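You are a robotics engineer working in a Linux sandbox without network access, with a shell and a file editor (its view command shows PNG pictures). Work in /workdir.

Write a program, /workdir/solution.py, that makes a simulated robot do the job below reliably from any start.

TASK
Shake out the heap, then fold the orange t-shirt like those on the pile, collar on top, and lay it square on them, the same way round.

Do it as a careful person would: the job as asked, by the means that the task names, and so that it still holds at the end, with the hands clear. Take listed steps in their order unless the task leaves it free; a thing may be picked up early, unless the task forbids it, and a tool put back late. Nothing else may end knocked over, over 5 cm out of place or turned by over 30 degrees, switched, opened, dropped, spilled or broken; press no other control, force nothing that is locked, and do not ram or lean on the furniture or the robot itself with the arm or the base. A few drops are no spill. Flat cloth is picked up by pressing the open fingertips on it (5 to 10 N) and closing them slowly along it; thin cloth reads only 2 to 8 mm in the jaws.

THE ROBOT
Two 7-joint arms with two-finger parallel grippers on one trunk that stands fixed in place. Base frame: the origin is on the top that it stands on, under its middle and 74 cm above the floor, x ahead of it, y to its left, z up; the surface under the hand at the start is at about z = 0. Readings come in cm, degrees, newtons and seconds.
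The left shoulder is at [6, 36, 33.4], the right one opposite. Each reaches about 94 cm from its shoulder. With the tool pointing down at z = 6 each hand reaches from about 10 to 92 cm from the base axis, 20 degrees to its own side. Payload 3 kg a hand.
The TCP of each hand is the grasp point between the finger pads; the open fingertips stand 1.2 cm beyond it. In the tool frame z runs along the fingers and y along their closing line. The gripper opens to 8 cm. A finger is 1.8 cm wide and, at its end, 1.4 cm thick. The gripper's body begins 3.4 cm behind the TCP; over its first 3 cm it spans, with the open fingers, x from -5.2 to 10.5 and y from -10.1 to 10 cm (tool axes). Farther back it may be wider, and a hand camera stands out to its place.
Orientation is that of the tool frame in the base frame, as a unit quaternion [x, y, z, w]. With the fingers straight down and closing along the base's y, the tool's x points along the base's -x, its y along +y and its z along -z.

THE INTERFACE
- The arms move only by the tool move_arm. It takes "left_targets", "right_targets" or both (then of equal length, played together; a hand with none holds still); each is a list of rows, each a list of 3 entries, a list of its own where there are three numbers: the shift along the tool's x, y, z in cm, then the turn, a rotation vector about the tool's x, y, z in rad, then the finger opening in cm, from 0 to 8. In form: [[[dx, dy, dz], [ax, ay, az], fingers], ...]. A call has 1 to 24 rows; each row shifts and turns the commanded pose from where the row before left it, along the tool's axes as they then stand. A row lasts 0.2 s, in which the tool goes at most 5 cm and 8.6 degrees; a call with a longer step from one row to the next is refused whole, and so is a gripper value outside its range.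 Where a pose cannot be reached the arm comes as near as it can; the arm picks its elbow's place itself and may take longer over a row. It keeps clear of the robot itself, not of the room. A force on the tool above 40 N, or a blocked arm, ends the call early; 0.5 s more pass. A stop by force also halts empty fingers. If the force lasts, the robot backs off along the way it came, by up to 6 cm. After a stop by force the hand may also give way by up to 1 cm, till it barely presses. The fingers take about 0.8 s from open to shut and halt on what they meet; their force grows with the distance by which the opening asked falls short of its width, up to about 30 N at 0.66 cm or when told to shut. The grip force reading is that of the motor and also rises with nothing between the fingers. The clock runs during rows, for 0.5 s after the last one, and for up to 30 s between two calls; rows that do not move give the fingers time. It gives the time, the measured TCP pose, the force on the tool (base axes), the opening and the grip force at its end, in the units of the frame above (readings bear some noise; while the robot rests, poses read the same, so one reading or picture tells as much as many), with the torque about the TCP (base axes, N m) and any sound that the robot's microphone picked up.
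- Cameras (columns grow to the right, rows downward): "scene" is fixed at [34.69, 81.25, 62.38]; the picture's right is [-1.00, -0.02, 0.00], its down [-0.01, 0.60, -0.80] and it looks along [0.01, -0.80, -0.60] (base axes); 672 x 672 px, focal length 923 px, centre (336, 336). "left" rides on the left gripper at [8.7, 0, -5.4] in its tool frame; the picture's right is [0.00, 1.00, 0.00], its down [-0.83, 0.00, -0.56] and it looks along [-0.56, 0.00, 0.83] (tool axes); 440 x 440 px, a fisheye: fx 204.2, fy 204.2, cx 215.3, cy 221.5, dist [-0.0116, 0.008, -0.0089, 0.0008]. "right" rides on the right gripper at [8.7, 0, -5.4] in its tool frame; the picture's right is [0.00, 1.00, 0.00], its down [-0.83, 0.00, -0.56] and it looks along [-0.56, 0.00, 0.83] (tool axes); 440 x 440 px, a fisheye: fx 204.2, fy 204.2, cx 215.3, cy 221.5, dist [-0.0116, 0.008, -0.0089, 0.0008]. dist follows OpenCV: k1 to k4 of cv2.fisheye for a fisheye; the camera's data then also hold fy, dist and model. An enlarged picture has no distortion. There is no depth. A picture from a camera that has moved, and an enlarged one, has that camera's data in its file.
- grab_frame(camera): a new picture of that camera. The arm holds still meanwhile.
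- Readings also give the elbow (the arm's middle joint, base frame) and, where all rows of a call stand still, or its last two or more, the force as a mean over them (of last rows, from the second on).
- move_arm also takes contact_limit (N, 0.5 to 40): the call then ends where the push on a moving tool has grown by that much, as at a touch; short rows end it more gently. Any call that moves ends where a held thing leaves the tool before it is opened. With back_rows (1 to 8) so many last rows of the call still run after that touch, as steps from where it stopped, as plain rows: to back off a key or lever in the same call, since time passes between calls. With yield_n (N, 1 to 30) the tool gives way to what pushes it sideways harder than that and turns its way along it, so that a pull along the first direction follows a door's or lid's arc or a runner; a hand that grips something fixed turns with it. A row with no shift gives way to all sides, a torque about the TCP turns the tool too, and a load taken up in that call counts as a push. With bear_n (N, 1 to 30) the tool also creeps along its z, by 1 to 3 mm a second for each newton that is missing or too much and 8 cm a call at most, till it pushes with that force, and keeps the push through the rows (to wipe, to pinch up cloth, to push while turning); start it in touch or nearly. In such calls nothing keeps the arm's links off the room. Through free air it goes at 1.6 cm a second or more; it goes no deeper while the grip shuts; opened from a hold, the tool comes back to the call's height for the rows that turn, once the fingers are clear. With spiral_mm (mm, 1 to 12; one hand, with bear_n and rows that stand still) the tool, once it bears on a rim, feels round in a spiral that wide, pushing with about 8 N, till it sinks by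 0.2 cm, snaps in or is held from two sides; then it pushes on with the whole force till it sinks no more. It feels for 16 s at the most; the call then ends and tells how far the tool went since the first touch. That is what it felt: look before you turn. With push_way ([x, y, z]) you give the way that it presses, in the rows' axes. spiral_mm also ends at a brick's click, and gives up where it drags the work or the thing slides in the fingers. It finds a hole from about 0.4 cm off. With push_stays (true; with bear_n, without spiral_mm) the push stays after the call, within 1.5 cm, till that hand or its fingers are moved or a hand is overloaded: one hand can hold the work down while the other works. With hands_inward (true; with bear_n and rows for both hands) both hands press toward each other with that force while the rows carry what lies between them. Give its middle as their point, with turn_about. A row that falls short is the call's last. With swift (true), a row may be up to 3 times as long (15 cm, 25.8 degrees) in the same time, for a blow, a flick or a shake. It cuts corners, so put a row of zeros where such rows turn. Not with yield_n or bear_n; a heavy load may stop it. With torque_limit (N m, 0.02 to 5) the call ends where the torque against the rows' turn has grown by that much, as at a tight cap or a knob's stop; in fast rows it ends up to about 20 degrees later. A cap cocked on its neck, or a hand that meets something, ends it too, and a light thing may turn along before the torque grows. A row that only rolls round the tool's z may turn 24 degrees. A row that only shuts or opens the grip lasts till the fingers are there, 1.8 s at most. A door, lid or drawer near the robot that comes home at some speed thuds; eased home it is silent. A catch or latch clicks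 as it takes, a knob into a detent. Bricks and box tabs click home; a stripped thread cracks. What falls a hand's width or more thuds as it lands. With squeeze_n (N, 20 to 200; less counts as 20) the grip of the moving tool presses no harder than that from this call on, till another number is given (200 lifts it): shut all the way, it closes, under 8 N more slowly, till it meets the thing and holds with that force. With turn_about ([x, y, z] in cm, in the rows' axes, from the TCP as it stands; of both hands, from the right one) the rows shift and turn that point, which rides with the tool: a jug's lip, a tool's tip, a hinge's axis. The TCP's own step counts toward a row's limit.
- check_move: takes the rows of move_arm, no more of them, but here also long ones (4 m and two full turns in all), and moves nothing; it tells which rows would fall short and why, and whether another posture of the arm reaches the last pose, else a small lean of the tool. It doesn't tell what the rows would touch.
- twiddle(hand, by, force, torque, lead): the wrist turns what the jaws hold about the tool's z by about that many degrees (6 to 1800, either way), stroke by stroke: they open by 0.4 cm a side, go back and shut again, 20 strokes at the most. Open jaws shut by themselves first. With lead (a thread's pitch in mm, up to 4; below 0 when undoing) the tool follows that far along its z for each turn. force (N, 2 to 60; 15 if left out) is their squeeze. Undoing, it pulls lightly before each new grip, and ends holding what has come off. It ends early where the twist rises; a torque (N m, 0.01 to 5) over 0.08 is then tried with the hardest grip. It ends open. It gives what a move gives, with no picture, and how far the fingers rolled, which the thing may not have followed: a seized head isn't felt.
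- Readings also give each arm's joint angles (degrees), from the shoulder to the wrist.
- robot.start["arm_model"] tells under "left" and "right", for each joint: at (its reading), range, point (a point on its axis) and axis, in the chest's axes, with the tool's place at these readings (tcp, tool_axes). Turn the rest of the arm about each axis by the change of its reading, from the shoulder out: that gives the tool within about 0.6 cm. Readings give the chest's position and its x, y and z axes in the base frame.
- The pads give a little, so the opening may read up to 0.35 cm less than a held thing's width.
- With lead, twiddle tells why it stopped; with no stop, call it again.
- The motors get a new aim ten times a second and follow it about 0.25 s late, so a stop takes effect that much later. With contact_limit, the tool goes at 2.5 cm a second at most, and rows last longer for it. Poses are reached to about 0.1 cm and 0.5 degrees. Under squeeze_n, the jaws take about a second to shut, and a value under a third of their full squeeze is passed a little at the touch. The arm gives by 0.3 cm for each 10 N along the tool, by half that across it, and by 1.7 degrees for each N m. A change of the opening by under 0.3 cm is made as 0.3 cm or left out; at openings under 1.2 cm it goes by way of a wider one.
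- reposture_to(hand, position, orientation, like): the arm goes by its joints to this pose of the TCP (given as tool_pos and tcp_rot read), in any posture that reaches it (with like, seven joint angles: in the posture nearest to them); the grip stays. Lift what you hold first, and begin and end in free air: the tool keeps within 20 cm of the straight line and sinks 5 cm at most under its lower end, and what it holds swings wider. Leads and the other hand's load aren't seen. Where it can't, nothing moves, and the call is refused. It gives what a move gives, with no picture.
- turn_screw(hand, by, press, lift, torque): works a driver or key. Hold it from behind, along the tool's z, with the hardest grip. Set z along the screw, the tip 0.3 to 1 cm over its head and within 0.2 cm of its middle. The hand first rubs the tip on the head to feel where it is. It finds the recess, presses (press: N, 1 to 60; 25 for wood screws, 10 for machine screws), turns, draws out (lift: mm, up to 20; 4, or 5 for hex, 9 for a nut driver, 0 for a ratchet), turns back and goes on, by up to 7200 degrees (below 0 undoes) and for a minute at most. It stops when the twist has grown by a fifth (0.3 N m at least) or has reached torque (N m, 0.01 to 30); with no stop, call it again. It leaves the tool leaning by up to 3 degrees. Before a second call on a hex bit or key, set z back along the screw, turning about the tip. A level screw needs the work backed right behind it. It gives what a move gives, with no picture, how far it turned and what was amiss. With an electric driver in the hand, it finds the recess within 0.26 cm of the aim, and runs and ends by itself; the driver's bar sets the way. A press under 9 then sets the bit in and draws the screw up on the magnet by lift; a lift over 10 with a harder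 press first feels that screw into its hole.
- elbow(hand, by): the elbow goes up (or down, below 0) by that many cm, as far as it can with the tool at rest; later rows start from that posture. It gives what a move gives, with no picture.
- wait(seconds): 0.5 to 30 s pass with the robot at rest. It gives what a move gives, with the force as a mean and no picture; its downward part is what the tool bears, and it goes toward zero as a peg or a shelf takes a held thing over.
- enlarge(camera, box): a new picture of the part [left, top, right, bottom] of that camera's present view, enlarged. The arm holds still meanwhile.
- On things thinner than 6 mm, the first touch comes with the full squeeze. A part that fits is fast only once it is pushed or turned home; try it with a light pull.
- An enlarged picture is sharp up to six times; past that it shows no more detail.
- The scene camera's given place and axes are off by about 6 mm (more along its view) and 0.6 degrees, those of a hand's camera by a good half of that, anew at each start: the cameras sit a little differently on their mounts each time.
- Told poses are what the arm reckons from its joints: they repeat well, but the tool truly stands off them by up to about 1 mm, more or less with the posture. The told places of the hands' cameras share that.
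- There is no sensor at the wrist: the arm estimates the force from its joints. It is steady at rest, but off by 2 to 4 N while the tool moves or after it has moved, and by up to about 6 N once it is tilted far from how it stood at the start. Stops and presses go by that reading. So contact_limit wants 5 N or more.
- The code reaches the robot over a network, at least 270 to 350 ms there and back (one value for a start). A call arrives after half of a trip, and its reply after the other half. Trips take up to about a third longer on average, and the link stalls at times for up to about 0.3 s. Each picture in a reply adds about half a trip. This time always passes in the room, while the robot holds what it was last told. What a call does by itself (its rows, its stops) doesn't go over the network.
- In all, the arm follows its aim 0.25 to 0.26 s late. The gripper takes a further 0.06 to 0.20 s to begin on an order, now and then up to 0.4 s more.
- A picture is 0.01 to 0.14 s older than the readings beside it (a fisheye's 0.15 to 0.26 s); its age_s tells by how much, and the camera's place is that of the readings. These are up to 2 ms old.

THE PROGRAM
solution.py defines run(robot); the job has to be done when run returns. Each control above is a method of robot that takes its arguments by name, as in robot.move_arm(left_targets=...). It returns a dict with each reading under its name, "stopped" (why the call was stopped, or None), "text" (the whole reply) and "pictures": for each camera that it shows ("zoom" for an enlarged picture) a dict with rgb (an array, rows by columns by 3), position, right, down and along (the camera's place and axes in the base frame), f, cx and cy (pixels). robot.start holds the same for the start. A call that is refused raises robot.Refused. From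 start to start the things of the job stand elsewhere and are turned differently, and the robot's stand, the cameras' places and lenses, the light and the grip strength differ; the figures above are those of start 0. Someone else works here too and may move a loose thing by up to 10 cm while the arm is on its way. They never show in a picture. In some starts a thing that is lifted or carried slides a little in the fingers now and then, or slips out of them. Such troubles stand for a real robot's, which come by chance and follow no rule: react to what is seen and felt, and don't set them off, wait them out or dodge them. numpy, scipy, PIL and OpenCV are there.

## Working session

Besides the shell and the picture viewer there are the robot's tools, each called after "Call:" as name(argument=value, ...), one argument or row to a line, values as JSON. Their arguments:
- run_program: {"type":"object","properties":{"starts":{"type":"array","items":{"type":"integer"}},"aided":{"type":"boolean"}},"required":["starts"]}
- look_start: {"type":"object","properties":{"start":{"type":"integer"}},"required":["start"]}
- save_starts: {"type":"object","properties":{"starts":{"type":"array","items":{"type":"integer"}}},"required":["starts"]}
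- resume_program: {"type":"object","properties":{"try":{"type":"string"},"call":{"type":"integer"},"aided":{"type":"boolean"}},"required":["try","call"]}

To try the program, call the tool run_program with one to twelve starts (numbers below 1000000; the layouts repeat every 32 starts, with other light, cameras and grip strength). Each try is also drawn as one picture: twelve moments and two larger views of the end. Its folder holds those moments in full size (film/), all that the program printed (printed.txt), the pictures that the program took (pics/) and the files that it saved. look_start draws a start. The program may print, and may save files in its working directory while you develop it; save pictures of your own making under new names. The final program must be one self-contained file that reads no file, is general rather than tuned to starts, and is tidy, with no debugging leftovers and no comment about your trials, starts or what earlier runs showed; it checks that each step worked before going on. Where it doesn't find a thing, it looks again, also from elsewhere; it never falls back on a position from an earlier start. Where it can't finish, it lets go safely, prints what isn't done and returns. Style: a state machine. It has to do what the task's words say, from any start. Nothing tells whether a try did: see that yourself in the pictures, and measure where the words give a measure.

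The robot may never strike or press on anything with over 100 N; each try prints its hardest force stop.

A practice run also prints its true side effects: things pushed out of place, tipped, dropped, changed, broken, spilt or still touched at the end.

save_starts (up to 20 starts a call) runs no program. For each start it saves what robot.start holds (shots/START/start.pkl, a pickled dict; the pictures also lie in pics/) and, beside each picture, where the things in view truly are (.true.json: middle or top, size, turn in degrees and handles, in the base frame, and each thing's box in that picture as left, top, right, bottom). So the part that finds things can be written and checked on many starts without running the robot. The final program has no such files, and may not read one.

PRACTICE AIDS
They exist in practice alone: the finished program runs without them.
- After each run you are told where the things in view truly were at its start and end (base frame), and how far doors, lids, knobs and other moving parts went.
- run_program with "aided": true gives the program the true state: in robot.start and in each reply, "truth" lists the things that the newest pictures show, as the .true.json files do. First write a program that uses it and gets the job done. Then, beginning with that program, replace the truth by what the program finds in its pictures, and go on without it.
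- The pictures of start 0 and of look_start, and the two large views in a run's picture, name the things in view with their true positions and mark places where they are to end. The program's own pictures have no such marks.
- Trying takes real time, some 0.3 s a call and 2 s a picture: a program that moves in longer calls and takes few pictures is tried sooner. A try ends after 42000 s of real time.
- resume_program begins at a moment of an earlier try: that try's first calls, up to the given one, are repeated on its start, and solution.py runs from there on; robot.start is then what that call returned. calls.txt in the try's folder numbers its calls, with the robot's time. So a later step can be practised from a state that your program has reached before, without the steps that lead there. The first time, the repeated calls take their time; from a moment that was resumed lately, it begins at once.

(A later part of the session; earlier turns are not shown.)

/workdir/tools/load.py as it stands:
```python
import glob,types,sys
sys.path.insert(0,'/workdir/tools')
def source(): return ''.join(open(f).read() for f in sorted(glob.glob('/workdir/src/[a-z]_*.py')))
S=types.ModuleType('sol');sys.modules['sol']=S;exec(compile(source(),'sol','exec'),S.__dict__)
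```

```bash
cd /workdir; cat src/c_motion.py
```

```text
# ---------------------------------------------------------------- moving

UPPER_ARM, FOREARM = 32.7, 39.3
WRIST_BEHIND_TCP = 20.7
WRIST_OFFSET = 8.8
# The gripper, its camera and the wrist as balls in the tool frame: x, y, z, radius.
HAND_BALLS = np.array(
    [(0, y, -6.9, 3.3) for y in (-7, -3.5, 0, 3.5, 7)]
    + [(0, y, z, 1.2) for y in (-9.1, 9.1) for z in (-4.7, -9.2)]
    + [(8.5, 0, -5.6, 2.2), (5, 0, -8, 1.8), (-3.1, 0, -5.6, 2.2), (5, 0, -13.5, 4),
       (0, 0, -14, 5.2), (0, 0, -WRIST_BEHIND_TCP, 5.5), (0, 0, -25, 5)], float)
BALL_RADII = np.r_[HAND_BALLS[:, 3], 6.0]
# The ways the wrist may lean away from upright, in degrees toward x and toward y.
LEANS = np.array([(a, b) for a in range(-55, 56, 5) for b in range(-55, 56, 5) if np.hypot(a, b) <= 56], float)
LEAN_CHANGE_COSTS = (cdist(LEANS, LEANS) / 9) ** 2
IMPOSSIBLE = 1000.0


def tilt(lean):
    return Rotation.from_rotvec(np.asarray(lean) @ [[0, 1, 0], [-1, 0, 0]], degrees=True).as_matrix()


def upright(yaw):
    """Tool axes for fingers pointing down; at yaw 0 they close along y, the camera toward the robot."""
    c, s = heading(yaw)
    return np.array([[-c, -s, 0], [-s, c, 0], [0, 0, -1]])


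def attitude(yaw, lean):
    return tilt(lean) @ upright(yaw)


TILTS = tilt(LEANS)


@dataclass
class Aim:
    """Where a hand is to be. It leans as asked if there is room; exact keeps the fingertips' heights as asked."""
    place: np.ndarray
    yaw: float
    gap: float
    lean: tuple = (0.0, 0.0)
    exact: bool = False

    def to(self, place, **changes):
        return replace(self, place=np.asarray(place, float), **{"exact": False, **changes})

    def part_way(self, goal, share):
        return replace(goal, place=self.place + share * (goal.place - self.place),
                       yaw=self.yaw + share * (goal.yaw - self.yaw),
                       gap=self.gap + share * (goal.gap - self.gap),
                       exact=goal.exact and (self.exact or share == 1))


@dataclass
class Room:
    """What the hands have to keep clear of. Until they are seen, the bounds lie close."""
    shoulders: dict
    wall: float = 48.0
    left: float = 52.0
    right: float = -58.0
    pile: Box = None
    pots: list = field(default_factory=list)

    def clearance(self, points):
        x, y, z = np.moveaxis(points, -1, 0)
        gaps = [z, self.wall - x, y - self.right, np.maximum(self.left - y, z - RAILING_HEIGHT),
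                np.hypot(x, y) - 5.5]
        gaps += [np.hypot(x - s[0], y - s[1]) - 8.0 for s in self.shoulders.values()]
        gaps += [np.maximum(np.hypot(x - p[0], y - p[1]) - 6.5, z - POT_HEIGHT) for p in self.pots]
        if self.pile:
            beyond = np.abs(self.pile.local(points)) - vec(self.pile.length, self.pile.width) / 2
            gaps.append(np.maximum(np.maximum(beyond[..., 0], beyond[..., 1]) - 1.0, z - PILE_HEIGHT))
        return reduce(np.minimum, gaps)

    def hand_balls(self, hand, place, axes):
        """The centres of a hand's balls, with the forearm's end last, for one or many attitudes."""
        balls = place + HAND_BALLS[:, :3] @ np.swapaxes(axes, -1, -2)
        along = axes[..., 2]
        wrist = place - WRIST_BEHIND_TCP * along
        inward = self.shoulders[hand] - wrist
        inward = inward - along * np.sum(inward * along, -1, keepdims=True)
        forearm = wrist + WRIST_OFFSET * inward / (np.linalg.norm(inward, axis=-1, keepdims=True) + 1e-9)
        return np.concatenate([balls, forearm[..., None, :]], -2)

    def posture(self, hand, forearm_end, fingers):
        """How far the arm is stretched, and how far the wrist is bent down, with the elbow up."""
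        line = forearm_end - self.shoulders[hand]
        stretch = np.linalg.norm(line, axis=1)
        run = np.linalg.norm(line[:, :2], axis=1) + 1e-9
        dip = np.arccos(np.clip((FOREARM ** 2 + stretch ** 2 - UPPER_ARM ** 2) / (2 * FOREARM * stretch), -1, 1))
        forearm = np.arctan2(run, -line[:, 2]) - dip
        tool = np.arctan2(np.sum(fingers[:, :2] * line[:, :2], 1) / run, -fingers[:, 2])
        return stretch, np.degrees(forearm - tool)

    def strain(self, hand, aim, other_balls=None):
        """For each lean, how bad it is at this aim: too close to things, or near the arm's limits."""
        axes = TILTS @ upright(aim.yaw)
        balls = self.hand_balls(hand, aim.place, axes)
        room = (self.clearance(balls) - BALL_RADII).min(1)
        if other_balls is not None:
            apart = (cdist(other_balls, balls.reshape(-1, 3)) - BALL_RADII[:, None]).min(0)
            room = np.minimum(room, (apart.reshape(len(LEANS), -1) - BALL_RADII).min(1) - 1.5)
        stretch, bend = self.posture(hand, balls[:, -1], axes[..., 2])
        out = (aim.place - WRIST_BEHIND_TCP * axes[..., 2] - self.shoulders[hand])[:, :2]
        twist = SIDE[hand] * (aim.yaw - np.degrees(np.arctan2(out[:, 1], out[:, 0])))
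        slope = np.degrees(np.abs(np.arcsin(axes[:, 2, 1]) - np.arcsin(attitude(aim.yaw, aim.lean)[2, 1])))

        def over(value, limit, scale):
            return (np.maximum(value - limit, 0) / scale) ** 2

        cost = ((np.linalg.norm(LEANS - aim.lean, axis=1) / 20) ** 2 + over(-room, -1.6, 0.4)
                + over(-stretch, -28, 2.0) + over(stretch, 66.5, 0.8)
                + over(-np.linalg.norm(out, axis=1), -24, 2.5) + over(-bend, -40, 10.0)
                + over(np.abs(twist + 45), 140, 6.0) + aim.exact * over(slope, 0, 3.0))
        return cost + IMPOSSIBLE * ((room < 0.3) | (stretch < 22.5) | (stretch > 70.3) | (np.abs(twist + 45) > 162))

    def effort(self, steps):
        """How hard the hardest of these steps would be, the hands leaning as suits them best."""
        worst = 0.0
        for step in steps:
            balls, costs = {}, {}
            for hand in list(step) * len(step):
                cost = self.strain(hand, step[hand], balls.get(OTHER[hand]))
                costs[hand] = cost.min()
                balls[hand] = self.hand_balls(hand, step[hand].place, attitude(step[hand].yaw, LEANS[cost.argmin()]))
            worst = max(worst, sum(costs.values()))
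        return worst


def smoothest_leans(costs, first_lean):
    """The run of leans with the least cost and change, and the worst cost on the way."""
    total = costs[0] + (np.linalg.norm(LEANS - first_lean, axis=1) / 9) ** 2
    came_from = []
    for cost in costs[1:]:
        options = LEAN_CHANGE_COSTS + total
        came_from.append(options.argmin(1))
        total = options[np.arange(len(LEANS)), came_from[-1]] + cost
    chosen = [total.argmin()]
    for back in reversed(came_from):
        chosen.insert(0, back[chosen[0]])
    return LEANS[chosen], max(cost[k] for cost, k in zip(costs, chosen))


class Arms:
    """Moves both hands along steps given in the base frame, and takes their pictures."""

    def __init__(self, robot):
        self.robot = robot
        self.readings = start = robot.start
        chest, chest_axes = np.array(start["chest position"]), np.array(start["chest axes"])
        self.room = Room({h: chest + np.array(start["arm_model"][h]["point"][1]) @ chest_axes for h in HANDS})
        self.aims = {h: Aim(self.place(h), 0.0, 8.0) for h in HANDS}
        self.adopt_readings()
        self.mounts = {h: self.in_tool_frame(h, start["pictures"][h]) for h in HANDS}

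    def place(self, hand):
        return np.array(self.readings[f"{hand}_tool_pos"])

    def axes(self, hand):
        return Rotation.from_quat(self.readings[f"{hand}_tcp_rot"]).as_matrix()

    def gap(self, hand):
        return self.readings[f"{hand}_finger_gap"]

    def lean(self, hand):
        up = -self.axes(hand)[:, 2]
        return unit(up[:2]) * np.degrees(np.arccos(np.clip(up[2], -1, 1)))

    def adopt_readings(self):
        """Takes the measured poses as the present aims."""
        for hand, aim in self.aims.items():
            turn = attitude(aim.yaw, self.lean(hand)).T @ self.axes(hand)
            self.aims[hand] = aim.to(self.place(hand), yaw=aim.yaw - bearing(turn[:, 0]))

    def in_tool_frame(self, hand, picture):
        mount = {key: value for key, value in picture.items() if key != "rgb"}
        mount["position"] = self.axes(hand).T @ (picture["position"] - self.place(hand))
        mount.update({key: self.axes(hand).T @ picture[key] for key in ("right", "down", "along")})
        return mount

    def camera(self, hand):
        camera = dict(self.mounts[hand])
        camera.update({key: self.axes(hand) @ camera[key] for key in ("position", "right", "down", "along")})
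        camera["position"] = camera["position"] + self.place(hand)
        return camera

    def picture(self, hand, places=None):
        """The hand camera's whole picture, or an enlargement that holds these places."""
        if places is not None:
            u, v = project(self.camera(hand), places)
            half = max(np.ptp(u), np.ptp(v)) / 2 + 4
            column, row = (u.min() + u.max()) / 2, (v.min() + v.max()) / 2
            box = np.round([column - half, row - half, column + half, row + half]).astype(int)
            if box.min() >= 0 and box.max() <= 440 and half < 150:
                return self.robot.enlarge(camera=hand, box=box.tolist())["pictures"]["zoom"]
        return self.robot.grab_frame(camera=hand)["pictures"][hand]

    def track(self, steps, speed):
        """Cuts the steps into rows. A step may give a number of rows under "rows"."""
        last, rows = dict(self.aims), []
        for step in steps:
            goal = {hand: step.get(hand, last[hand]) for hand in HANDS}
            need = max(max(np.linalg.norm(goal[h].place - last[h].place) / speed,
                           abs(goal[h].yaw - last[h].yaw) / 12) for h in HANDS)
            count = max(step.get("rows", 1), int(np.ceil(need - 1e-6)))
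            rows += [{h: last[h].part_way(goal[h], (k + 1) / count) for h in HANDS} for k in range(count)]
            last = goal
        return rows

    def plan(self, rows, hands):
        """Tool axes for each row of the moving hands, so that they keep clear of the room and each other."""
        axes = {h: [self.axes(h)] * len(rows) for h in HANDS if h not in hands}
        worst = {}
        for hand in hands + hands[:len(hands) - 1]:
            other = OTHER[hand]
            costs = [self.room.strain(hand, row[hand], self.room.hand_balls(other, row[other].place, axes[other][k])
                                      if other in axes else None) for k, row in enumerate(rows)]
            # A hand that starts in a tight spot must still be able to leave it.
            for k, cost in enumerate(costs):
                if cost.min() < IMPOSSIBLE or np.linalg.norm(rows[k][hand].place - self.place(hand)) > 6:
                    break
                cost -= IMPOSSIBLE
            leans, worst[hand] = smoothest_leans(costs, self.lean(hand))
            axes[hand] = [attitude(row[hand].yaw, lean) for row, lean in zip(rows, leans)]
        if max(worst.values()) >= IMPOSSIBLE:
            raise Trouble(f"the {max(worst, key=worst.get)} hand has no room for its next move")
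        return axes

    def move(self, steps, speed=4.6, keep_lean=False, **options):
        """Goes through the steps, each a dict of hand to Aim; speed is in cm a row."""
        hands = [hand for hand in HANDS if any(hand in step for step in steps)]
        rows = self.track(steps, speed)
        axes = {h: [self.axes(h)] * len(rows) for h in hands} if keep_lean else self.plan(rows, hands)
        poses = {h: [(self.place(h), self.axes(h), None)] for h in hands}
        for k, row in enumerate(rows):
            turns = {h: Rotation.from_matrix(poses[h][-1][1].T @ axes[h][k]).as_rotvec() for h in hands}
            parts = max(1, int(np.ceil(max(np.linalg.norm(turn) for turn in turns.values()) / np.radians(8.4))))
            for hand in hands:
                place, start_axes, _ = poses[hand][-1]
                poses[hand] += [(place + share * (row[hand].place - place),
                                 start_axes @ Rotation.from_rotvec(share * turns[hand]).as_matrix(), row[hand].gap)
                                for share in np.arange(1, parts + 1) / parts]
        self.aims.update({hand: rows[-1][hand] for hand in hands})
        self.send(poses, options)
        short = max(np.linalg.norm(self.place(h) - self.aims[h].place) for h in hands)
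        if "bear_n" in options or short > 1.5:
            self.adopt_readings()
        if short > 2.5 and "bear_n" not in options:
            raise Trouble("a hand did not get to its place")

    def send(self, poses, options):
        count = len(next(iter(poses.values()))) - 1
        for part in np.array_split(np.arange(count), -(-count // 24)):
            targets = {f"{hand}_targets": [
                [(run[k][1].T @ (run[k + 1][0] - run[k][0])).tolist(),
                 Rotation.from_matrix(run[k][1].T @ run[k + 1][1]).as_rotvec().tolist(), float(run[k + 1][2])]
                for k in part] for hand, run in poses.items()}
            try:
                self.readings = self.robot.move_arm(**targets, **options)
                reason = self.readings["stopped"]
            except self.robot.Refused as refusal:
                reason = str(refusal)
            if reason:
                self.adopt_readings()
                raise Trouble(reason)

    def raise_elbows(self):
        """Brings an arm that has wandered into a twisted posture back, its elbow up."""
        for hand in HANDS:
            shoulder = self.room.shoulders[hand]
            axis = unit(self.room.hand_balls(hand, self.place(hand), self.axes(hand))[-1] - shoulder)
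            elbow = np.array(self.readings[f"{hand}_elbow"]) - shoulder
            spoke = elbow - axis * (elbow @ axis)
            sunk = np.linalg.norm(spoke) * np.sqrt(1 - axis[2] ** 2) - spoke[2]
            joints = np.array(self.readings[f"{hand}_joint angles"])
            try:
                if abs(joints[2]) > 60 and abs(joints[1]) < 30 and self.place(hand)[2] > 30:
                    joints[[0, 2, 4]] = -SIDE[hand] * bearing(axis), 0, 0
                    self.readings = self.robot.reposture_to(hand=hand, position=self.place(hand).tolist(),
                                                            orientation=self.readings[f"{hand}_tcp_rot"],
                                                            like=joints.tolist())
                elif sunk > 2.5:
                    self.readings = self.robot.elbow(hand=hand, by=float(sunk))
            except self.robot.Refused:
                pass

    def pinch(self, grips, drift=None, force=8.0):
        """Comes down open on the cloth, presses, and closes along it. Gives the thickness in each pair of jaws.

        drift shifts a hand while it closes, so that one finger moves less than the other.
        """
        self.move([{h: grip.to(grip.place + [0, 0, 4.5]) for h, grip in grips.items()},
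                   {h: replace(grip, exact=True) for h, grip in grips.items()}])
        pressed = {h: self.aims[h] for h in grips}
        shut = {h: aim.to(aim.place + at(drift[h] if drift else 0.3 * heading(aim.yaw), 0), gap=0.0)
                for h, aim in pressed.items()}
        self.move([{**pressed, "rows": 6}, {**shut, "rows": 6}], keep_lean=True, bear_n=force)
        return {hand: self.gap(hand) for hand in grips}
```

```bash
cd /workdir; cat src/d_task.py
```

```text
# ---------------------------------------------------------------- the job

PRESS_HEIGHT = 2.3
HEM_HANG = 41.5


def closing_along(way):
    """The yaw at which the fingers close along this direction."""
    return bearing(way) - 90


def yaw_choices(yaw):
    return [wrapped(yaw, 180) + half_turn for half_turn in (-180, 0, 180)]


def turned(way, angle):
    return np.linalg.norm(way) * heading(bearing(way) + angle)


class Job:
    """The state machine: each state is a method that returns the next state's name."""

    def __init__(self, robot):
        self.arms = Arms(robot)
        self.room = self.arms.room
        self.table_colours = {hand: PlanView(robot.start["pictures"][hand], 0, (22, 48, -10, 50)).table_colour
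                              for hand in HANDS}
        self.start_picture = robot.start["pictures"]["right"]
        self.shirt = None
        self.shirt_near = vec(38, 28)
        self.spread = None
        self.last_state = None
        self.visits = {}

    # ------------------------------------------------------------ looking

    def view(self, hand, picture, height, box=None):
        box = box or (2, self.room.wall - 0.5, self.room.right + 0.5, self.room.left - 0.5)
        return PlanView(picture, height, box, self.table_colours[hand])

    def lookout(self, over):
        return Aim(vec(np.clip(over[0] + 4, 34, self.room.wall - 13), over[1], 38), 0.0, 8.0, (10.0, 0.0))

    def go_look(self, hand, over):
        """Takes one camera over a place, and the other hand out of its way."""
        other = OTHER[hand]
        y = np.clip(over[1], self.room.right + 16, self.room.left - 14)
        aside = SIDE[other] * max(SIDE[other] * y + 27, 20)
        goal = {hand: self.lookout((over[0], y)), other: self.lookout((32, aside))}
        if all(np.linalg.norm(goal[h].place - self.arms.place(h)) < 2 and abs(self.arms.aims[h].yaw) < 5
               for h in HANDS):
            return
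        self.travel(goal)

    def travel(self, goal):
        """Moves empty hands through the air; when their ways cross, one after the other."""
        here = self.arms.aims
        clear = {h: here[h].to(at(here[h].place, max(here[h].place[2], 13))) for h in goal}
        over = {h: aim.to(at(aim.place, max(aim.place[2], 13))) for h, aim in goal.items()}
        routes = [[clear, over]]
        routes += [[clear, {first: over[first]}, over] for first in HANDS]
        routes += [[clear, {first: over[first].to(over[first].place + [0, 14 * SIDE[first], 8])},
                    {OTHER[first]: over[OTHER[first]]}, over] for first in HANDS]
        least = self.room.effort([clear, over])
        efforts = []
        for route in routes:
            efforts.append(self.room.effort(self.arms.track(route, 8.0)[1:]))
            if efforts[-1] < least + 6:
                break
        self.arms.move(routes[int(np.argmin(efforts))])
        self.arms.raise_elbows()

    def orange_things(self, hand, picture, height):
        view = self.view(hand, picture, height)
        shapes = view.blobs(view.orange() | view.yellow(), 60)
        return [shape for shape in shapes if all(np.linalg.norm(shape.centre - pot) > 9 for pot in self.room.pots)]

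    def find_shirt(self, height=0.6):
        """The shirt's outline, seen from straight above."""
        places = [self.shirt_near, vec(36, 30), vec(36, 0), vec(36, -32), vec(56, 10)]
        centred = False
        while places:
            over = places.pop(0)
            hand = "left" if over[1] > -16 else "right"
            self.go_look(hand, over)
            shapes = self.orange_things(hand, self.arms.picture(hand), height)
            if not shapes:
                continue
            self.shirt_near = shapes[0].centre
            if not centred and np.linalg.norm(self.lookout(self.shirt_near).place - self.arms.place(hand)) > 7:
                places.insert(0, self.shirt_near)
                centred = True
                continue
            rim = shapes[0].outline[::8]
            rim = rim + 2.5 * (rim - self.shirt_near) / np.linalg.norm(rim - self.shirt_near, axis=1)[:, None]
            picture = self.arms.picture(hand, np.c_[rim, np.full(len(rim), height)])
            self.shirt = (self.orange_things(hand, picture, height) or shapes)[0]
            return self.shirt
        raise Trouble("the orange shirt is nowhere to be seen")

    def find_pile(self):
        """Measures the pile and notes the pots beside it."""
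        known = [self.room.pile.centre] if self.room.pile else []
        for over in known + [vec(34, -32), vec(50, -40), vec(30, -15), vec(36, 20)]:
            hand = "right" if over[1] < 10 else "left"
            self.go_look(hand, over)
            picture = self.arms.picture(hand)
            pile = find_pile(self.view(hand, picture, PILE_HEIGHT - 0.2))
            if pile:
                self.room.pile = pile
                tops = self.view(hand, picture, POT_HEIGHT - 2)
                self.room.pots = [shape.centre for shape in tops.blobs(tops.orange(), 50)
                                  if shape.area < 220 and shape.centre[1] < pile.centre[1]]
                return pile
        raise Trouble("the pile is nowhere to be seen")

    def pile_edge(self, near=0.0, far=200.0):
        """How far to the left the pile reaches between these distances from the robot."""
        pile = self.room.pile
        side = np.array([pile.place(a * pile.length, b * pile.width)
                         for a in np.linspace(-0.52, 0.52, 15) for b in np.linspace(-0.5, 0.56, 9)])
        return max(side[(side[:, 0] > near) & (side[:, 0] < far), 1], default=-60.0)

    # ------------------------------------------------------------ handling

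    def easiest(self, plans):
        """The plan (a list of steps) that strains the arms least."""
        efforts = [self.room.effort(plan) for plan in plans]
        if not plans or min(efforts) >= IMPOSSIBLE:
            raise Trouble("the hands have no room to take the shirt there")
        return plans[int(np.argmin(efforts))]

    def both_ways(self, plan_for, yaws):
        """The plan for every way round that the hands can be turned."""
        return [plan_for({"left": left, "right": right})
                for left in yaw_choices(yaws["left"]) for right in yaw_choices(yaws["right"])]

    def take(self, grips, **options):
        """Pinches the cloth, and makes sure that every hand has some."""
        aside = {OTHER[h]: self.lookout((32, SIDE[OTHER[h]] * max(SIDE[OTHER[h]] * grips[h].place[1] + 34, 22)))
                 for h in grips if OTHER[h] not in grips}
        self.travel({**grips, **aside})
        gaps = self.arms.pinch(grips, **options)
        if min(gaps.values()) < 0.08:
            raise Trouble("a pinch came up empty")
        return gaps

    def carry(self, steps, **options):
        """Moves with the cloth held, and makes sure that it is still held."""
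        self.arms.move(steps, **options)
        if any(self.arms.gap(hand) < 0.05 for hand in steps[-1] if hand in HANDS):
            raise Trouble("the cloth slipped out of the fingers")

    def let_go(self, hands, opening=3.0):
        held = {h: replace(self.arms.aims[h], lean=tuple(self.arms.lean(h))) for h in hands}
        self.arms.move([{**{h: aim.to(aim.place + [0, 0, rise], gap=opening) for h, aim in held.items()}, "rows": rows}
                        for rise, rows in ((0.2, 3), (0.5, 2), (5, 2))]
                       + [{h: aim.to(aim.place + [1, 2 * SIDE[h], 10], gap=opening) for h, aim in held.items()}])

    def shake(self, hands):
        held = {hand: self.arms.aims[hand] for hand in hands}
        jerks = [{h: aim.to(aim.place - [0, 0, dip]) for h, aim in held.items()} for dip in (9, 9, 0, 0) * 2]
        self.carry(jerks, speed=12.0, keep_lean=True, swift=True)

    # ------------------------------------------------------------ states

    def survey(self):
        """Finds the walls, the table's edge and the pile."""
        x, y, _ = self.start_picture["position"]
        self.room.wall = table_end(self.view("right", self.start_picture, 0, (x - 5, 110, y - 15, y + 15)),
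                                   0, 1) or self.room.wall
        self.go_look("right", (32, -30))
        left, right = (self.arms.picture(hand) for hand in HANDS)
        self.room.wall = table_end(self.view("right", right, 0, (25, 110, -22, 8)), 0, 1) or self.room.wall
        self.room.left = table_end(self.view("left", left, 0, (16, 45, 20, 100)), 1, 1) or self.room.left
        self.room.right = -100.0
        beyond_pile = self.find_pile().corners()[:, 1].min() - 3
        self.room.right = table_end(self.view("right", right, 0, (14, 45, -100, beyond_pile)), 1, -1) or -60.0
        shapes = self.orange_things("left", left, 3.0)
        if shapes:
            self.shirt_near = shapes[0].centre
        return "inspect"

    def inspect(self):
        """Looks how the shirt lies and chooses what brings it nearer to lying flat, back up."""
        shirt = self.find_shirt()
        hems = [hem for hem in find_hems(shirt) if hem.error < 5.0] if self.visits.get("hang") else []
        if hems:
            self.hem = hem = hems[0]
            face_up = shows_print(shirt)
            self.spread = fit_spread(shirt, Spread(hem.middle, -hem.up), (SHIRT_HALF_WIDTH,) * 2)
            if not face_up and self.spread.misfit < 1.1 and abs(bearing(self.spread.down)) < 12:
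                return "fold_left"
            if not face_up or hem.up[0] > -0.2:
                return "turn_over"
        if self.last_state == "hang" and np.linalg.norm(np.subtract(*far_ends(shirt))) > 34:
            return "shake_open"
        return "hang"

    def hang(self):
        """Lifts the shirt by one corner, shakes it, and draws it out along the table."""
        x, end = min(38.0, self.room.wall - 13), max(-18.0, self.pile_edge(28, 48) + 6)
        plans = []
        for corner, along, inward in flaps(self.shirt):
            grip = corner + 2.3 * along + 1.3 * inward
            turn = wrapped(90 - bearing(self.shirt.centre - corner))
            plans = [[{hand: Aim(at(grip, PRESS_HEIGHT), yaw, 3.0, tuple(-15 * inward), exact=True)},
                      {hand: Aim(at(grip, 22), yaw, 0.0)},
                      {hand: Aim(vec(x, end + 36, 57), yaw + share * turn, 0.0)},
                      {hand: Aim(vec(x, end, 3), yaw + share * turn, 0.0)}]
                     for hand in HANDS for share in (1, 0) for yaw in yaw_choices(closing_along(along))]
            if min(map(self.room.effort, plans)) < 25:
                break
        grips, lifted, hanging, drawn_out = min(plans, key=lambda plan: self.room.effort(plan) + 4 * (
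            next(iter(plan[0].values())).yaw == next(iter(plan[-1].values())).yaw))
        self.take(grips)
        self.carry([lifted, hanging])
        self.shake(grips)
        self.carry([{h: aim.to(aim.place + [0, 2, -12]) for h, aim in hanging.items()},
                    {h: aim.to(aim.place + [0, 2, 6]) for h, aim in drawn_out.items()}, drawn_out])
        self.let_go(grips)
        self.shirt_near = vec(x, end + 22)
        return "inspect"

    def pair(self, x, y, z, span, yaws, gap=0.0):
        """A step with the hands side by side, span apart."""
        return {h: Aim(vec(x, y + SIDE[h] * span / 2, z), yaws[h], gap) for h in HANDS}

    def shake_open(self):
        """Holds the drawn-out shirt up by its two ends, shakes it open and lays it down hem first."""
        ends = dict(zip(HANDS, far_ends(self.shirt)))
        way = unit(ends["left"] - ends["right"])
        grips = {h: ends[h] - 2.3 * unit(ends[h] - self.shirt.centre) for h in HANDS}
        span = np.linalg.norm(grips["left"] - grips["right"]) + 0.5
        turn = wrapped(90 - bearing(way))
        y = max(0.0, self.pile_edge() + 19)
        near = np.clip(self.room.wall - 40, 25, 30)
        far = min(near + 30, self.room.wall - 10)

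        def plan_for(yaws):
            after = {h: yaws[h] + turn for h in HANDS}
            return [{h: Aim(at(grips[h], PRESS_HEIGHT), yaws[h], 4.0, exact=True) for h in HANDS},
                    self.pair(near + 6, y, 50, span, after), self.pair(near + 1, y, 35, span, after),
                    self.pair(far, y, max(near + 34 - far, 7), span, after), self.pair(far, y, 7, span, after)]

        plan = self.easiest(self.both_ways(plan_for, {h: bearing(way) for h in HANDS}))
        self.take(plan[0])
        self.carry([{h: aim.to(at(aim.place, 20), gap=0.0) for h, aim in plan[0].items()}, plan[1]])
        self.shake(HANDS)
        self.carry(plan[2:])
        self.let_go(HANDS)
        self.shirt_near = vec((near + far) / 2, y)
        return "inspect"

    def turn_over(self):
        """Holds the shirt up by its hem, shakes it, and lays it back up, the collar toward the robot."""
        hem = self.hem
        way = left_of(hem.up) * np.sign(left_of(hem.up)[1])
        span = hem.width - 4.0
        grips = {h: hem.middle + SIDE[h] * span / 2 * way + 1.0 * hem.up for h in HANDS}
        turn = wrapped(90 - bearing(way))
        last = self.room.wall - 10.5
        top = np.clip(last - 41, 11, 20)
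        y = max(0.0, self.pile_edge() + 19, self.pile_edge(top + 8, top + 22) + 26)
        spare = max(top + 40 - last, 0)

        def plan_for(yaws):
            after = {h: yaws[h] + turn for h in HANDS}
            lay = [(top, 45), (top + 4, 37), (top + 20, 21)]
            lay += [(top + 40, 2.6)] if spare < 2 else [(last + 1, spare + 1), (last - spare / 2, 0.8 * spare + 2),
                                                       (last - spare, 3.0)]
            return [{h: Aim(at(grips[h], PRESS_HEIGHT), yaws[h], 3.5, exact=True) for h in HANDS},
                    self.pair(32, y, 54, span, after)] + [self.pair(x, y, z, span, after) for x, z in lay]

        plan = self.easiest(self.both_ways(plan_for, {h: closing_along(hem.up) for h in HANDS}))
        self.take(plan[0])
        self.carry([{h: aim.to(at(aim.place[:2] + 6 * hem.up, 22), gap=0.0) for h, aim in plan[0].items()}, plan[1]])
        self.shake(HANDS)
        self.carry([plan[2], {**plan[2], "rows": 3}], speed=3.5)
        self.carry(plan[3:], speed=3.8)
        self.let_go(HANDS)
        self.shirt_near = vec((top + last) / 2 if spare else top + 20, y)
        return "inspect"

    def arc(self, starts, ends, count, rise=0.75):
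        """Steps that swing held cloth over a fold line, from the start aims to the end aims."""
        steps = []
        for angle in np.pi * np.arange(1, count + 1) / count:
            step = {}
            for hand, end in ends.items():
                chord = end.place - starts[hand].place
                place = starts[hand].place + chord * (1 - np.cos(angle)) / 2
                step[hand] = end.to(place + [0, 0, rise * np.linalg.norm(chord) / 2 * np.sin(angle)])
            steps.append(step)
        return steps

    def fold_side(self, hand):
        """Folds the side on this hand's side onto the back, the other hand taking the sleeve."""
        side, spread = SIDE[hand], self.spread
        down, aside = spread.local(self.shirt.outline)
        aside = side * aside
        cuff = np.argmax(aside - 0.12 * (down - 14) ** 2)
        corner_down = min(spread.length - 2.2, (self.room.wall - 7 - spread.top[0]))
        corner_aside = aside[np.abs(down - corner_down) < 0.5].max()
        marks = {hand: (corner_down, corner_aside), OTHER[hand]: (down[cuff], aside[cuff])}
        fold = self.room.pile.width / 2 + 0.4
        outward = side * left_of(spread.down)

        def plan_for(yaws):
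            return [{h: Aim(at(spread.place(d, side * (a - 1.0)), PRESS_HEIGHT), yaws[h], 3.5, exact=True)
                     for h, (d, a) in marks.items()},
                    {h: Aim(at(spread.place(d, side * (2 * fold - (a - 2.6))), 2.5), yaws[h], 0.0)
                     for h, (d, a) in marks.items()}]

        grips, ends = self.easiest(self.both_ways(plan_for, {h: closing_along(outward) for h in HANDS}))
        self.take(grips, drift={h: -1.6 * outward for h in HANDS})
        self.carry(self.arc(self.arms.aims, ends, 8))
        self.let_go(HANDS, 3.0)
        return fold

    def fold_left(self):
        fold = self.fold_side("left")
        self.shirt_near = self.spread.place(self.spread.length / 2, -4)
        self.spread = fit_spread(self.find_shirt(), self.spread, (fold, SHIRT_HALF_WIDTH))
        return "fold_right"

    def fold_right(self):
        fold = self.fold_side("right")
        self.shirt_near = self.spread.place(self.spread.length / 2, 0)
        self.spread = fit_spread(self.find_shirt(0.9), self.spread, (fold, fold))
        return "fold_hem"

    def fold_hem(self):
        """Takes the strip by its two folded edges near the hem, and folds the lower half up over the back."""
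        spread = self.spread
        down, aside = spread.local(self.shirt.outline)
        grip_down = min(spread.length - 2.8, self.room.wall - 11 - spread.top[0])
        edges = {h: SIDE[h] * np.max(SIDE[h] * aside[np.abs(down - grip_down) < 1.0]) for h in HANDS}
        end_down = 2 * self.room.pile.length + 6.4 - grip_down
        outward = {h: SIDE[h] * left_of(spread.down) for h in HANDS}

        def plan_for(yaws):
            return [{h: Aim(at(spread.place(grip_down, edges[h] - 0.9 * SIDE[h]), 2.7), yaws[h], 3.5,
                            tuple(10 * outward[h]), exact=True) for h in HANDS},
                    {h: Aim(at(spread.place(end_down, SIDE[h] * (self.room.pile.width / 2 - 1.9)), 4.2), yaws[h], 0.0,
                            tuple(10 * outward[h] + 15 * spread.down)) for h in HANDS}]

        grips, ends = self.easiest([plan for skew in (-42, 42) for plan in
                                    self.both_ways(plan_for, {h: bearing(spread.down) + skew for h in HANDS})])
        closing = heading(grips["left"].yaw + 90)
        self.take(grips, drift={h: -1.6 * closing * np.sign(closing @ outward[h]) for h in HANDS})
        self.carry(self.arc(self.arms.aims, ends, 14), speed=4.0)
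        self.let_go(HANDS, 2.5)
        self.shirt_near = spread.place(self.room.pile.length / 2, 0)
        self.packet = box_around(self.find_shirt(1.3), -spread.down)
        return "stack"

    def stack(self):
        """Lifts the packet by its fold, which turns it over, and lays it on the pile, collar first."""
        packet, pile = self.packet, self.find_pile()
        span = 14.0
        turn = wrapped(bearing(pile.forward) - bearing(-packet.forward))
        hang = packet.length + 0.5

        def lean(hand, far, amount):
            return tuple(amount * far + 8 * SIDE[hand] * left_of(far))

        def over_pile(ahead, z, yaws):
            return {h: Aim(at(pile.place(ahead - pile.length / 2, SIDE[h] * span / 2), PILE_HEIGHT + z),
                           yaws[h] + turn, 0.0, lean(h, pile.forward, 15 * (z < 8))) for h in HANDS}

        def plan_for(yaws):
            grips = {h: Aim(at(packet.place(0.3 - packet.length / 2, -SIDE[h] * span / 2), 3.2), yaws[h], 4.5,
                            lean(h, -packet.forward, 15), exact=True) for h in HANDS}
            lay = [(hang + 1.5, hang + 4), (hang + 1.0, hang + 1), (hang - 3, hang - 2.5), (hang - 11, hang - 10.5),
                   (4.5, 5.5), (1.6, 3.2)]
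            return [grips] + [over_pile(ahead, z, yaws) for ahead, z in lay]

        plan = self.easiest(self.both_ways(plan_for, {h: closing_along(packet.forward) for h in HANDS}))
        self.take(plan[0], drift={h: 1.9 * packet.forward for h in HANDS})
        lifted = [{h: aim.to(at(aim.place[:2] + back * packet.forward, z), gap=0.0, lean=lean(h, -packet.forward, 0))
                   for h, aim in plan[0].items()} for back, z in ((3, 10), (9, 20), (9, PILE_HEIGHT + hang + 4))]
        self.carry(lifted, speed=3.0)
        self.carry([plan[1], {**plan[1], "rows": 3}], speed=3.5)
        self.carry(plan[2:], speed=2.2)
        self.let_go(HANDS, 3.0)
        self.shirt_near = pile.centre
        return "check"

    def check(self):
        self.laid = box_around(self.find_shirt(PILE_HEIGHT + 1.5), self.room.pile.forward)
        return "done"

    def recover(self):
        """Puts down whatever is held and takes the hands up."""
        holding = [hand for hand in HANDS if 0.05 < self.arms.gap(hand) < 2.5]
        high = {h: self.arms.aims[h].to(at(self.arms.place(h), 9), gap=0.0) for h in holding
                if self.arms.place(h)[2] > 10}
        if high:
            self.arms.move([high])
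        self.let_go(HANDS)
        return "inspect"

    def run(self, state="survey"):
        while state != "done":
            self.visits[state] = self.visits.get(state, 0) + 1
            if self.visits[state] > 12:
                print("Not done: the shirt is not folded on the pile.")
                return
            try:
                following = getattr(self, state)()
            except Trouble as trouble:
                print(f"{state}: {trouble}")
                following = "recover"
            self.last_state, state = state, following
        print("The shirt lies folded on the pile.")


def run(robot):
    Job(robot).run()
```

```bash
cd /workdir; cat tools/x_stack.py; cat tools/hooks.py; cat tools/build.py; cat tools/mock.py
```

```text
RUN = int(re.search(r'runs/(\d+)_', os.getcwd()).group(1))
def setup(job, spy):
    self = job; A = job.arms
    fast = RUN % 2 == 0
    def stack():
        spy.tag = 'stack'
        packet, pile = self.packet, self.room.pile
        span = 13.4
        turn = wrapped(bearing(pile.forward) - bearing(-packet.forward))
        hang = packet.length - 0.5
        def lean(hand, far, amount):
            return tuple(amount * far + 8 * SIDE[hand] * left_of(far))
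        def over_pile(ahead, z, yaws):
            return {h: Aim(at(pile.place(ahead - pile.length / 2, SIDE[h] * span / 2), PILE_HEIGHT + z),
                           yaws[h] + turn, 0.0, lean(h, pile.forward, 0)) for h in HANDS}
        def plan_for(yaws):
            grips = {h: Aim(at(packet.place(1.2 - packet.length / 2, -SIDE[h] * span / 2), 3.0), yaws[h], 6.0,
                            lean(h, -packet.forward, 10), exact=True) for h in HANDS}
            lay = [(hang + 2.5, hang + 4), (hang + 2.0, hang + 1), (hang - 2, hang - 2.5), (hang - 10, hang - 10.5), (5.0, 5.5), (2.4, 3.2)]
            return [grips] + [over_pile(ahead, z, yaws) for ahead, z in lay]
        plan = self.easiest(self.both_ways(plan_for, {h: closing_along(packet.forward) for h in HANDS}))
        self.take(plan[0], drift={h: 2.6 * packet.forward for h in HANDS}, force=9.5)
        lifted = [{h: aim.to(at(aim.place[:2] + back * packet.forward, z), gap=0.0, lean=lean(h, -packet.forward, 0))
                   for h, aim in plan[0].items()} for back, z in ((4, 10), (9, 19), (6, PILE_HEIGHT + hang + 3))]
        if fast:
            self.carry(lifted + plan[1:], speed=4.9)
        else:
            self.carry(lifted, speed=3.0); spy.grab_frame(camera='left'); spy.grab_frame(camera='right')
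            self.carry([plan[1], {**plan[1], "rows": 3}], speed=3.5); spy.grab_frame(camera='left'); spy.grab_frame(camera='right')
            self.carry(plan[2:], speed=2.2)
        self.let_go(HANDS, 3.5)
        self.shirt_near = pile.centre
        return "check"
    job.stack = stack


# ======== dev hooks
import pickle, os, re, sys, time, copy
np.set_printoptions(precision=1, suppress=True, linewidth=200)
CFG = __CFG__
START = int(re.search(r'start(\d+)', os.getcwd()).group(1))
class Spy:
    def __init__(s, robot, n):
        s.r = robot; s.start = robot.start; s.Refused = robot.Refused; s.n = n; s.pics = []; s.tag = ''; s.t = 0; s.truth = None
    def __getattr__(s, name):
        def call(**kw):
            s.n += 1
            r = getattr(s.r, name)(**kw)
            s.t = r.get('time_s', s.t)
            for k, p in r.get('pictures', {}).items():
                s.truth = r.get('truth'); s.pics.append(dict(p, tag=s.tag, truth=s.truth, call=s.n, cam=kw.get('camera'), zoom=k == 'zoom'))
            if 'left_tool_pos' in r:
                extra = [k for k in r if 'short' in k or 'reach' in k or 'clear' in k or 'sound' in k or 'heard' in k]
                f = lambda v: ','.join('%.1f' % x for x in v)
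                A = getattr(s, 'arms', None)
                open('log.txt', 'a').write(f"{s.n} {s.tag} {name} t={s.t} n={len(kw.get('left_targets') or kw.get('right_targets') or [])} " + ' '.join(
                    f"{h[0].upper()}({f(r[h+'_tool_pos'])}) g{r[h+'_finger_gap']} Fz{r[h+'_contact_force'][2]} J({','.join('%.0f'%x for x in r[h+'_joint angles'][:6])})" for h in HANDS)
                    + f" {r['stopped'] or ''} {[(k, r[k]) for k in extra] or ''}\n")
            return r
        return call
def say(*a):
    open('notes.txt', 'a').write(' '.join(str(x) for x in a) + '\n')
def shirt_truth(spy):
    for t in spy.truth or []:
        if t['name'].startswith('orange'): return t
class Stop(Exception): pass
def run(robot):
    res = CFG.get('resume')
    if res:
        d = pickle.load(open(f'/workdir/runs/{res[0]}/state{res[1]}.pkl', 'rb'))
        spy = Spy(robot, res[1]); now = robot.start; spy.start = d.pop('start'); job = Job(spy)
        first = d.pop('state'); job.arms.readings = d.pop('readings'); job.arms.aims = d.pop('aims'); job.room.__dict__.update(d.pop('room')); job.__dict__.update(thaw(d))
        job.room.pile = thaw(job.room.pile); job.arms.aims = thaw(job.arms.aims); first = CFG.get('first', first)
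    else:
        spy = Spy(robot, 0); job = Job(spy); first = None
    t0 = time.time(); trail = []
    def wrap(name):
        inner = getattr(job, name)
        def state():
            spy.tag = name
            d = {k: freeze(v) for k, v in job.__dict__.items() if k not in ('arms', 'room') and not callable(v)}
            d.update(start=spy.start, state=name, readings=job.arms.readings, aims=freeze(job.arms.aims), room=freeze(job.room.__dict__))
            pickle.dump(d, open(f'state{spy.n}.pkl', 'wb'))
            trail.append(f'{name}@{spy.n}')
            say('==', name, 'call', spy.n, 't', spy.t, 'real %.0f' % (time.time() - t0))
            if name in CFG.get('stop', ()) or job.visits.get(name, 0) > CFG.get('limit', {}).get(name, 99) or time.time() - t0 > CFG.get('real', 1e9): raise Stop
            try: return inner()
            finally:
                pickle.dump(spy.pics, open('pics.pkl', 'wb'))
                for k in ('hem', 'spread', 'packet', 'laid'):
                    if getattr(job, k, None) is not None and repr(getattr(job, k)) != seen.get(k): seen[k] = repr(getattr(job, k)); say('  ', k, re.sub(r'(\.\d\d)\d+', r'\1', seen[k]).replace('array', '').replace('np.float64', ''))
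                t = shirt_truth(spy)
                if t: say('   open', t['lies_open'], 'top', t['top_z'])
        setattr(job, name, state)
    seen = {}
    for name in STATES: wrap(name)
    if 'setup' in globals(): setup(job, spy)
    try: job.run(first) if first else job.run()
    except Stop: pass
    print(' '.join(trail), 't', spy.t, 'real %.0f' % (time.time() - t0))
def freeze(v):
    if isinstance(v, dict): return {k: freeze(x) for k, x in v.items()}
    if type(v).__name__ == 'PlanView': return ('obj', 'PlanView', dict(origin=v.origin))
    if type(v).__name__ == 'Shape': return ('obj', 'Shape', freeze({k: (x.astype('f4') if k == 'depths' else x) for k, x in v.__dict__.items() if k not in ('mask',)}))
    if type(v).__name__ in ( 'Box', 'Aim', 'Hem', 'Spread'): return ('obj', type(v).__name__, freeze(v.__dict__))
    if isinstance(v, list): return [freeze(x) for x in v]
    return v
def thaw(v):
    if isinstance(v, dict): return {k: thaw(x) for k, x in v.items()}
    if isinstance(v, list): return [thaw(x) for x in v]
    if isinstance(v, tuple) and len(v) == 3 and isinstance(v[0], str) and v[0] == 'obj':
        o = object.__new__(globals()[v[1]]); o.__dict__.update(thaw(v[2])); return o
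    return v
STATES = [n for n in ('survey', 'inspect', 'hang', 'shake_open', 'turn_over', 'fold_left', 'fold_right', 'fold_hem', 'stack', 'check', 'recover', 'adjust', 'smooth', 'fetch', 'give_up') if hasattr(Job, n)]
import glob,sys
# build.py final | build.py "dict(stop=[..],resume=('013_start0',24))" [extra.py]
src=''.join(open(f).read() for f in sorted(glob.glob('/workdir/src/[a-z]_*.py')))
if sys.argv[1]!='final':
    src+=open('/workdir/tools/hooks.py').read().replace('__CFG__',sys.argv[1])
    for f in sys.argv[2:]: src+=open(f).read()
open('/workdir/solution.py','w').write(src);compile(src,'s','exec');print(len(src.split('\n')),'lines')
from load import S;from data import *;from layouts import WALL
import numpy as np,cv2,sys,time
from scipy.spatial.transform import Rotation as Rot
np.set_printoptions(precision=1,suppress=True,linewidth=200)
D=survey()
LEFT={**{i:55 for i in range(32)},4:60,8:60,10:60,21:60,7:65,14:65,18:65,30:65,16:70}
HALF=[(0,.8),(3,.55),(5,0),(6,.7),(13.5,4.3),(23.5,10.5),(19.5,18.3),(15.6,17)]
def flat(L,l=None,r=None):
    side=lambda w:[(v,u) for u,v in HALF]+[(L,15.6)] if w is None else [(v,u) for u,v in HALF[:4]]+[(2.2,w),(L,w)]
    return np.array(side(l)+[(v,-u) for v,u in side(r)[::-1]])
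class Mock:
    class Refused(Exception): pass
    def __init__(m,s):
        m.start=start(s);m.s=s;m.r={k:v for k,v in m.start.items() if k not in('pictures','arm_model')};m.rows=0;m.calls=0;m.log=[]
        m.tc={h:S.PlanView(m.start['pictures'][h],0,(22,48,-10,50)).table_colour for h in S.HANDS}
        v=S.PlanView(D[s][1],4,(10,WALL[s]-1,LEFT[s]-132,0),m.tc['right']);m.pile=v.blobs(v.teal(),200)[0].outline
        v=S.PlanView(D[s][1],8,(10,WALL[s]-1,LEFT[s]-132,0),m.tc['right']);m.pot=v.blobs(v.orange(),50)[0].outline
        t=thing(D[s][0],'orange');t0=thing(D[0][3],'orange');v=S.PlanView(D[0][3],.6,(20,64,10,54),S.PlanView(start(0)['pictures']['left'],0,(22,48,-10,50)).table_colour)
        o=v.blobs(v.orange(),100)[0].outline-t0['centre'][:2];a=np.radians(S.bearing(np.subtract(t['neck'],t['centre']))-S.bearing(np.subtract(t0['neck'],t0['centre'])))
        m.shirt=o@np.array([[np.cos(a),np.sin(a)],[-np.sin(a),np.cos(a)]])+t['centre'][:2];m.z=.6;m.print=False
    def move_arm(m,left_targets=None,right_targets=None,**k):
        m.calls+=1;m.rows+=len(left_targets or right_targets);r=dict(m.r);f=3 if k.get('swift') else 1
        for h,rows in(('left',left_targets),('right',right_targets)):
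            if not rows: continue
            assert len(rows)<=24
            p=np.array(r[h+'_tool_pos']);R=Rot.from_quat(r[h+'_tcp_rot'])
            for d,a,g in rows:
                assert np.linalg.norm(d)<=5*f and np.degrees(np.linalg.norm(a))<=8.6*f and 0<=g<=8,(d,a,g)
                p=p+R.apply(d);R=R*Rot.from_rotvec(a)
                if g>.35 and r[h+'_finger_gap']<.35: m.rel[h]=p.copy();m.log.append((m.job.state,'rel',h,p,R))
                r[h+'_finger_gap']=max(g,.3)
            if 'bear_n' in k: m.log.append((m.job.state,'pin',h,p,R))
            r[h+'_tool_pos']=p.tolist();r[h+'_tcp_rot']=R.as_quat().tolist();r[h+'_elbow']=[0,0,99]
        r['stopped']=None;m.r=r
        if m.rel: m.script();m.rel={}
        return r
    rel={}
    def script(m):
        st=m.job.state;c=np.mean(list(m.rel.values()),0)[:2]
        if st=='hang': m.shirt=c+np.array([(0,-2),(6,15),(6,32),(0,44),(-4,36),(-7,20)])
        if st=='shake_open':
            x=np.clip(WALL[m.s]-40,25,30)-1;L=min(38,WALL[m.s]-4-x);m.shirt=np.array([x+L,c[1]])+flat(L)*[-1,1];m.print=True
        if st=='turn_over':
            x=np.clip(WALL[m.s]-51.5,11,20);m.L=min(41,WALL[m.s]-9-x);m.o=np.array([x,c[1]]);m.shirt=m.o+flat(m.L);m.print=False
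        if st=='fold_left': m.shirt=m.o+flat(m.L,9.1)
        if st=='fold_right': m.shirt=m.o+flat(m.L,9.1,9.1)
        if st=='fold_hem': m.shirt=m.o+flat(20,9.1,9.1)
        if st=='stack': m.shirt=m.pile;m.z=5.7
    def elbow(m,**k): return m.r
    def wait(m,**k): return m.r
    def render(m,h):
        cam=m.job.arms.camera(h);u,v=np.meshgrid(np.arange(440.),np.arange(440.));x=(u-cam['cx'])/cam['f'];y=(v-cam['cy'])/cam['fy'];d=np.hypot(x,y)+1e-9;th=d*(1+.0116*d*d)
        ray=(np.sin(th)*x/d)[...,None]*cam['right']+(np.sin(th)*y/d)[...,None]*cam['down']+np.cos(th)[...,None]*cam['along']
        hit=lambda z:cam['position'][:2]+ray[...,:2]*((z-cam['position'][2])/np.minimum(ray[...,2],-1e-3))[...,None]
        P=hit(0);im=np.ones((440,440,3));im[(P[...,0]>WALL[m.s])|(P[...,1]>LEFT[m.s])|(P[...,1]<LEFT[m.s]-133)]=(1.52,1.23,1)
        for poly,z,c in((m.pile,4,(1.1,1.33,1.15)),(m.pot,8,(1.3,.65,.4)),(m.shirt,m.z,(1.9,.95,.55))):
            T=cv2.fillPoly(np.zeros((1000,2000),'u1'),[((poly+[0,100])[:,::-1]*10).round().astype('i4')],1);Q=hit(z)
            im[cv2.remap(T,((Q[...,1]+100)*10).astype('f4'),(Q[...,0]*10).astype('f4'),0)>0]=c
        if m.print: im[np.linalg.norm(hit(0)-m.shirt.mean(0),axis=-1)<2]=(2,1.8,.5)
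        return dict(cam,rgb=np.clip(im*m.tc[h],0,255).astype('u1'))
    def grab_frame(m,camera): m.calls+=1;return {'pictures':{camera:m.render(camera)}}
    def enlarge(m,camera,box): m.calls+=1;return {'pictures':{'zoom':m.render(camera)}}
def go(s,verbose=False):
    m=Mock(s);t=time.process_time();m.job=job=S.Job(m);trail=[]
    for n in ('survey','inspect','hang','shake_open','turn_over','fold_left','fold_right','fold_hem','stack','check','recover','adjust'):
        if not hasattr(job,n): continue
        def w(n=n,f=getattr(job,n)):
            job.state=n;trail.append(n[:6])
            if n=='recover' or len(trail)>16: raise KeyError
            return f()
        setattr(job,n,w)
    try: job.run()
    except KeyError: pass
    print(s,'wall',WALL[s],trail[-1],len(trail),'rows',m.rows,'calls',m.calls,'cpu %.0f'%(time.process_time()-t),'|',*['%s.%s.%s(%d,%d)'%(st[-4:],k,h[0],*l) for st,k,h,p,R in m.log for z in[-R.as_matrix()[:,2]] for l in[np.round(S.unit(z[:2])*np.degrees(np.arccos(min(z[2],1))))] if np.linalg.norm(l)>22])
    if verbose:
        for st,k,h,p,R in m.log: M=R.as_matrix();print('   ',st,k,h,p,'cam dir',M[:2,0],'lean',S.unit(-M[:2,2])*np.degrees(np.arccos(min(-M[2,2],1))))
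if __name__=='__main__':
    ss=[int(a) for a in sys.argv[1:]] or range(32)
    for s in ss: go(s,len(ss)==1)
```

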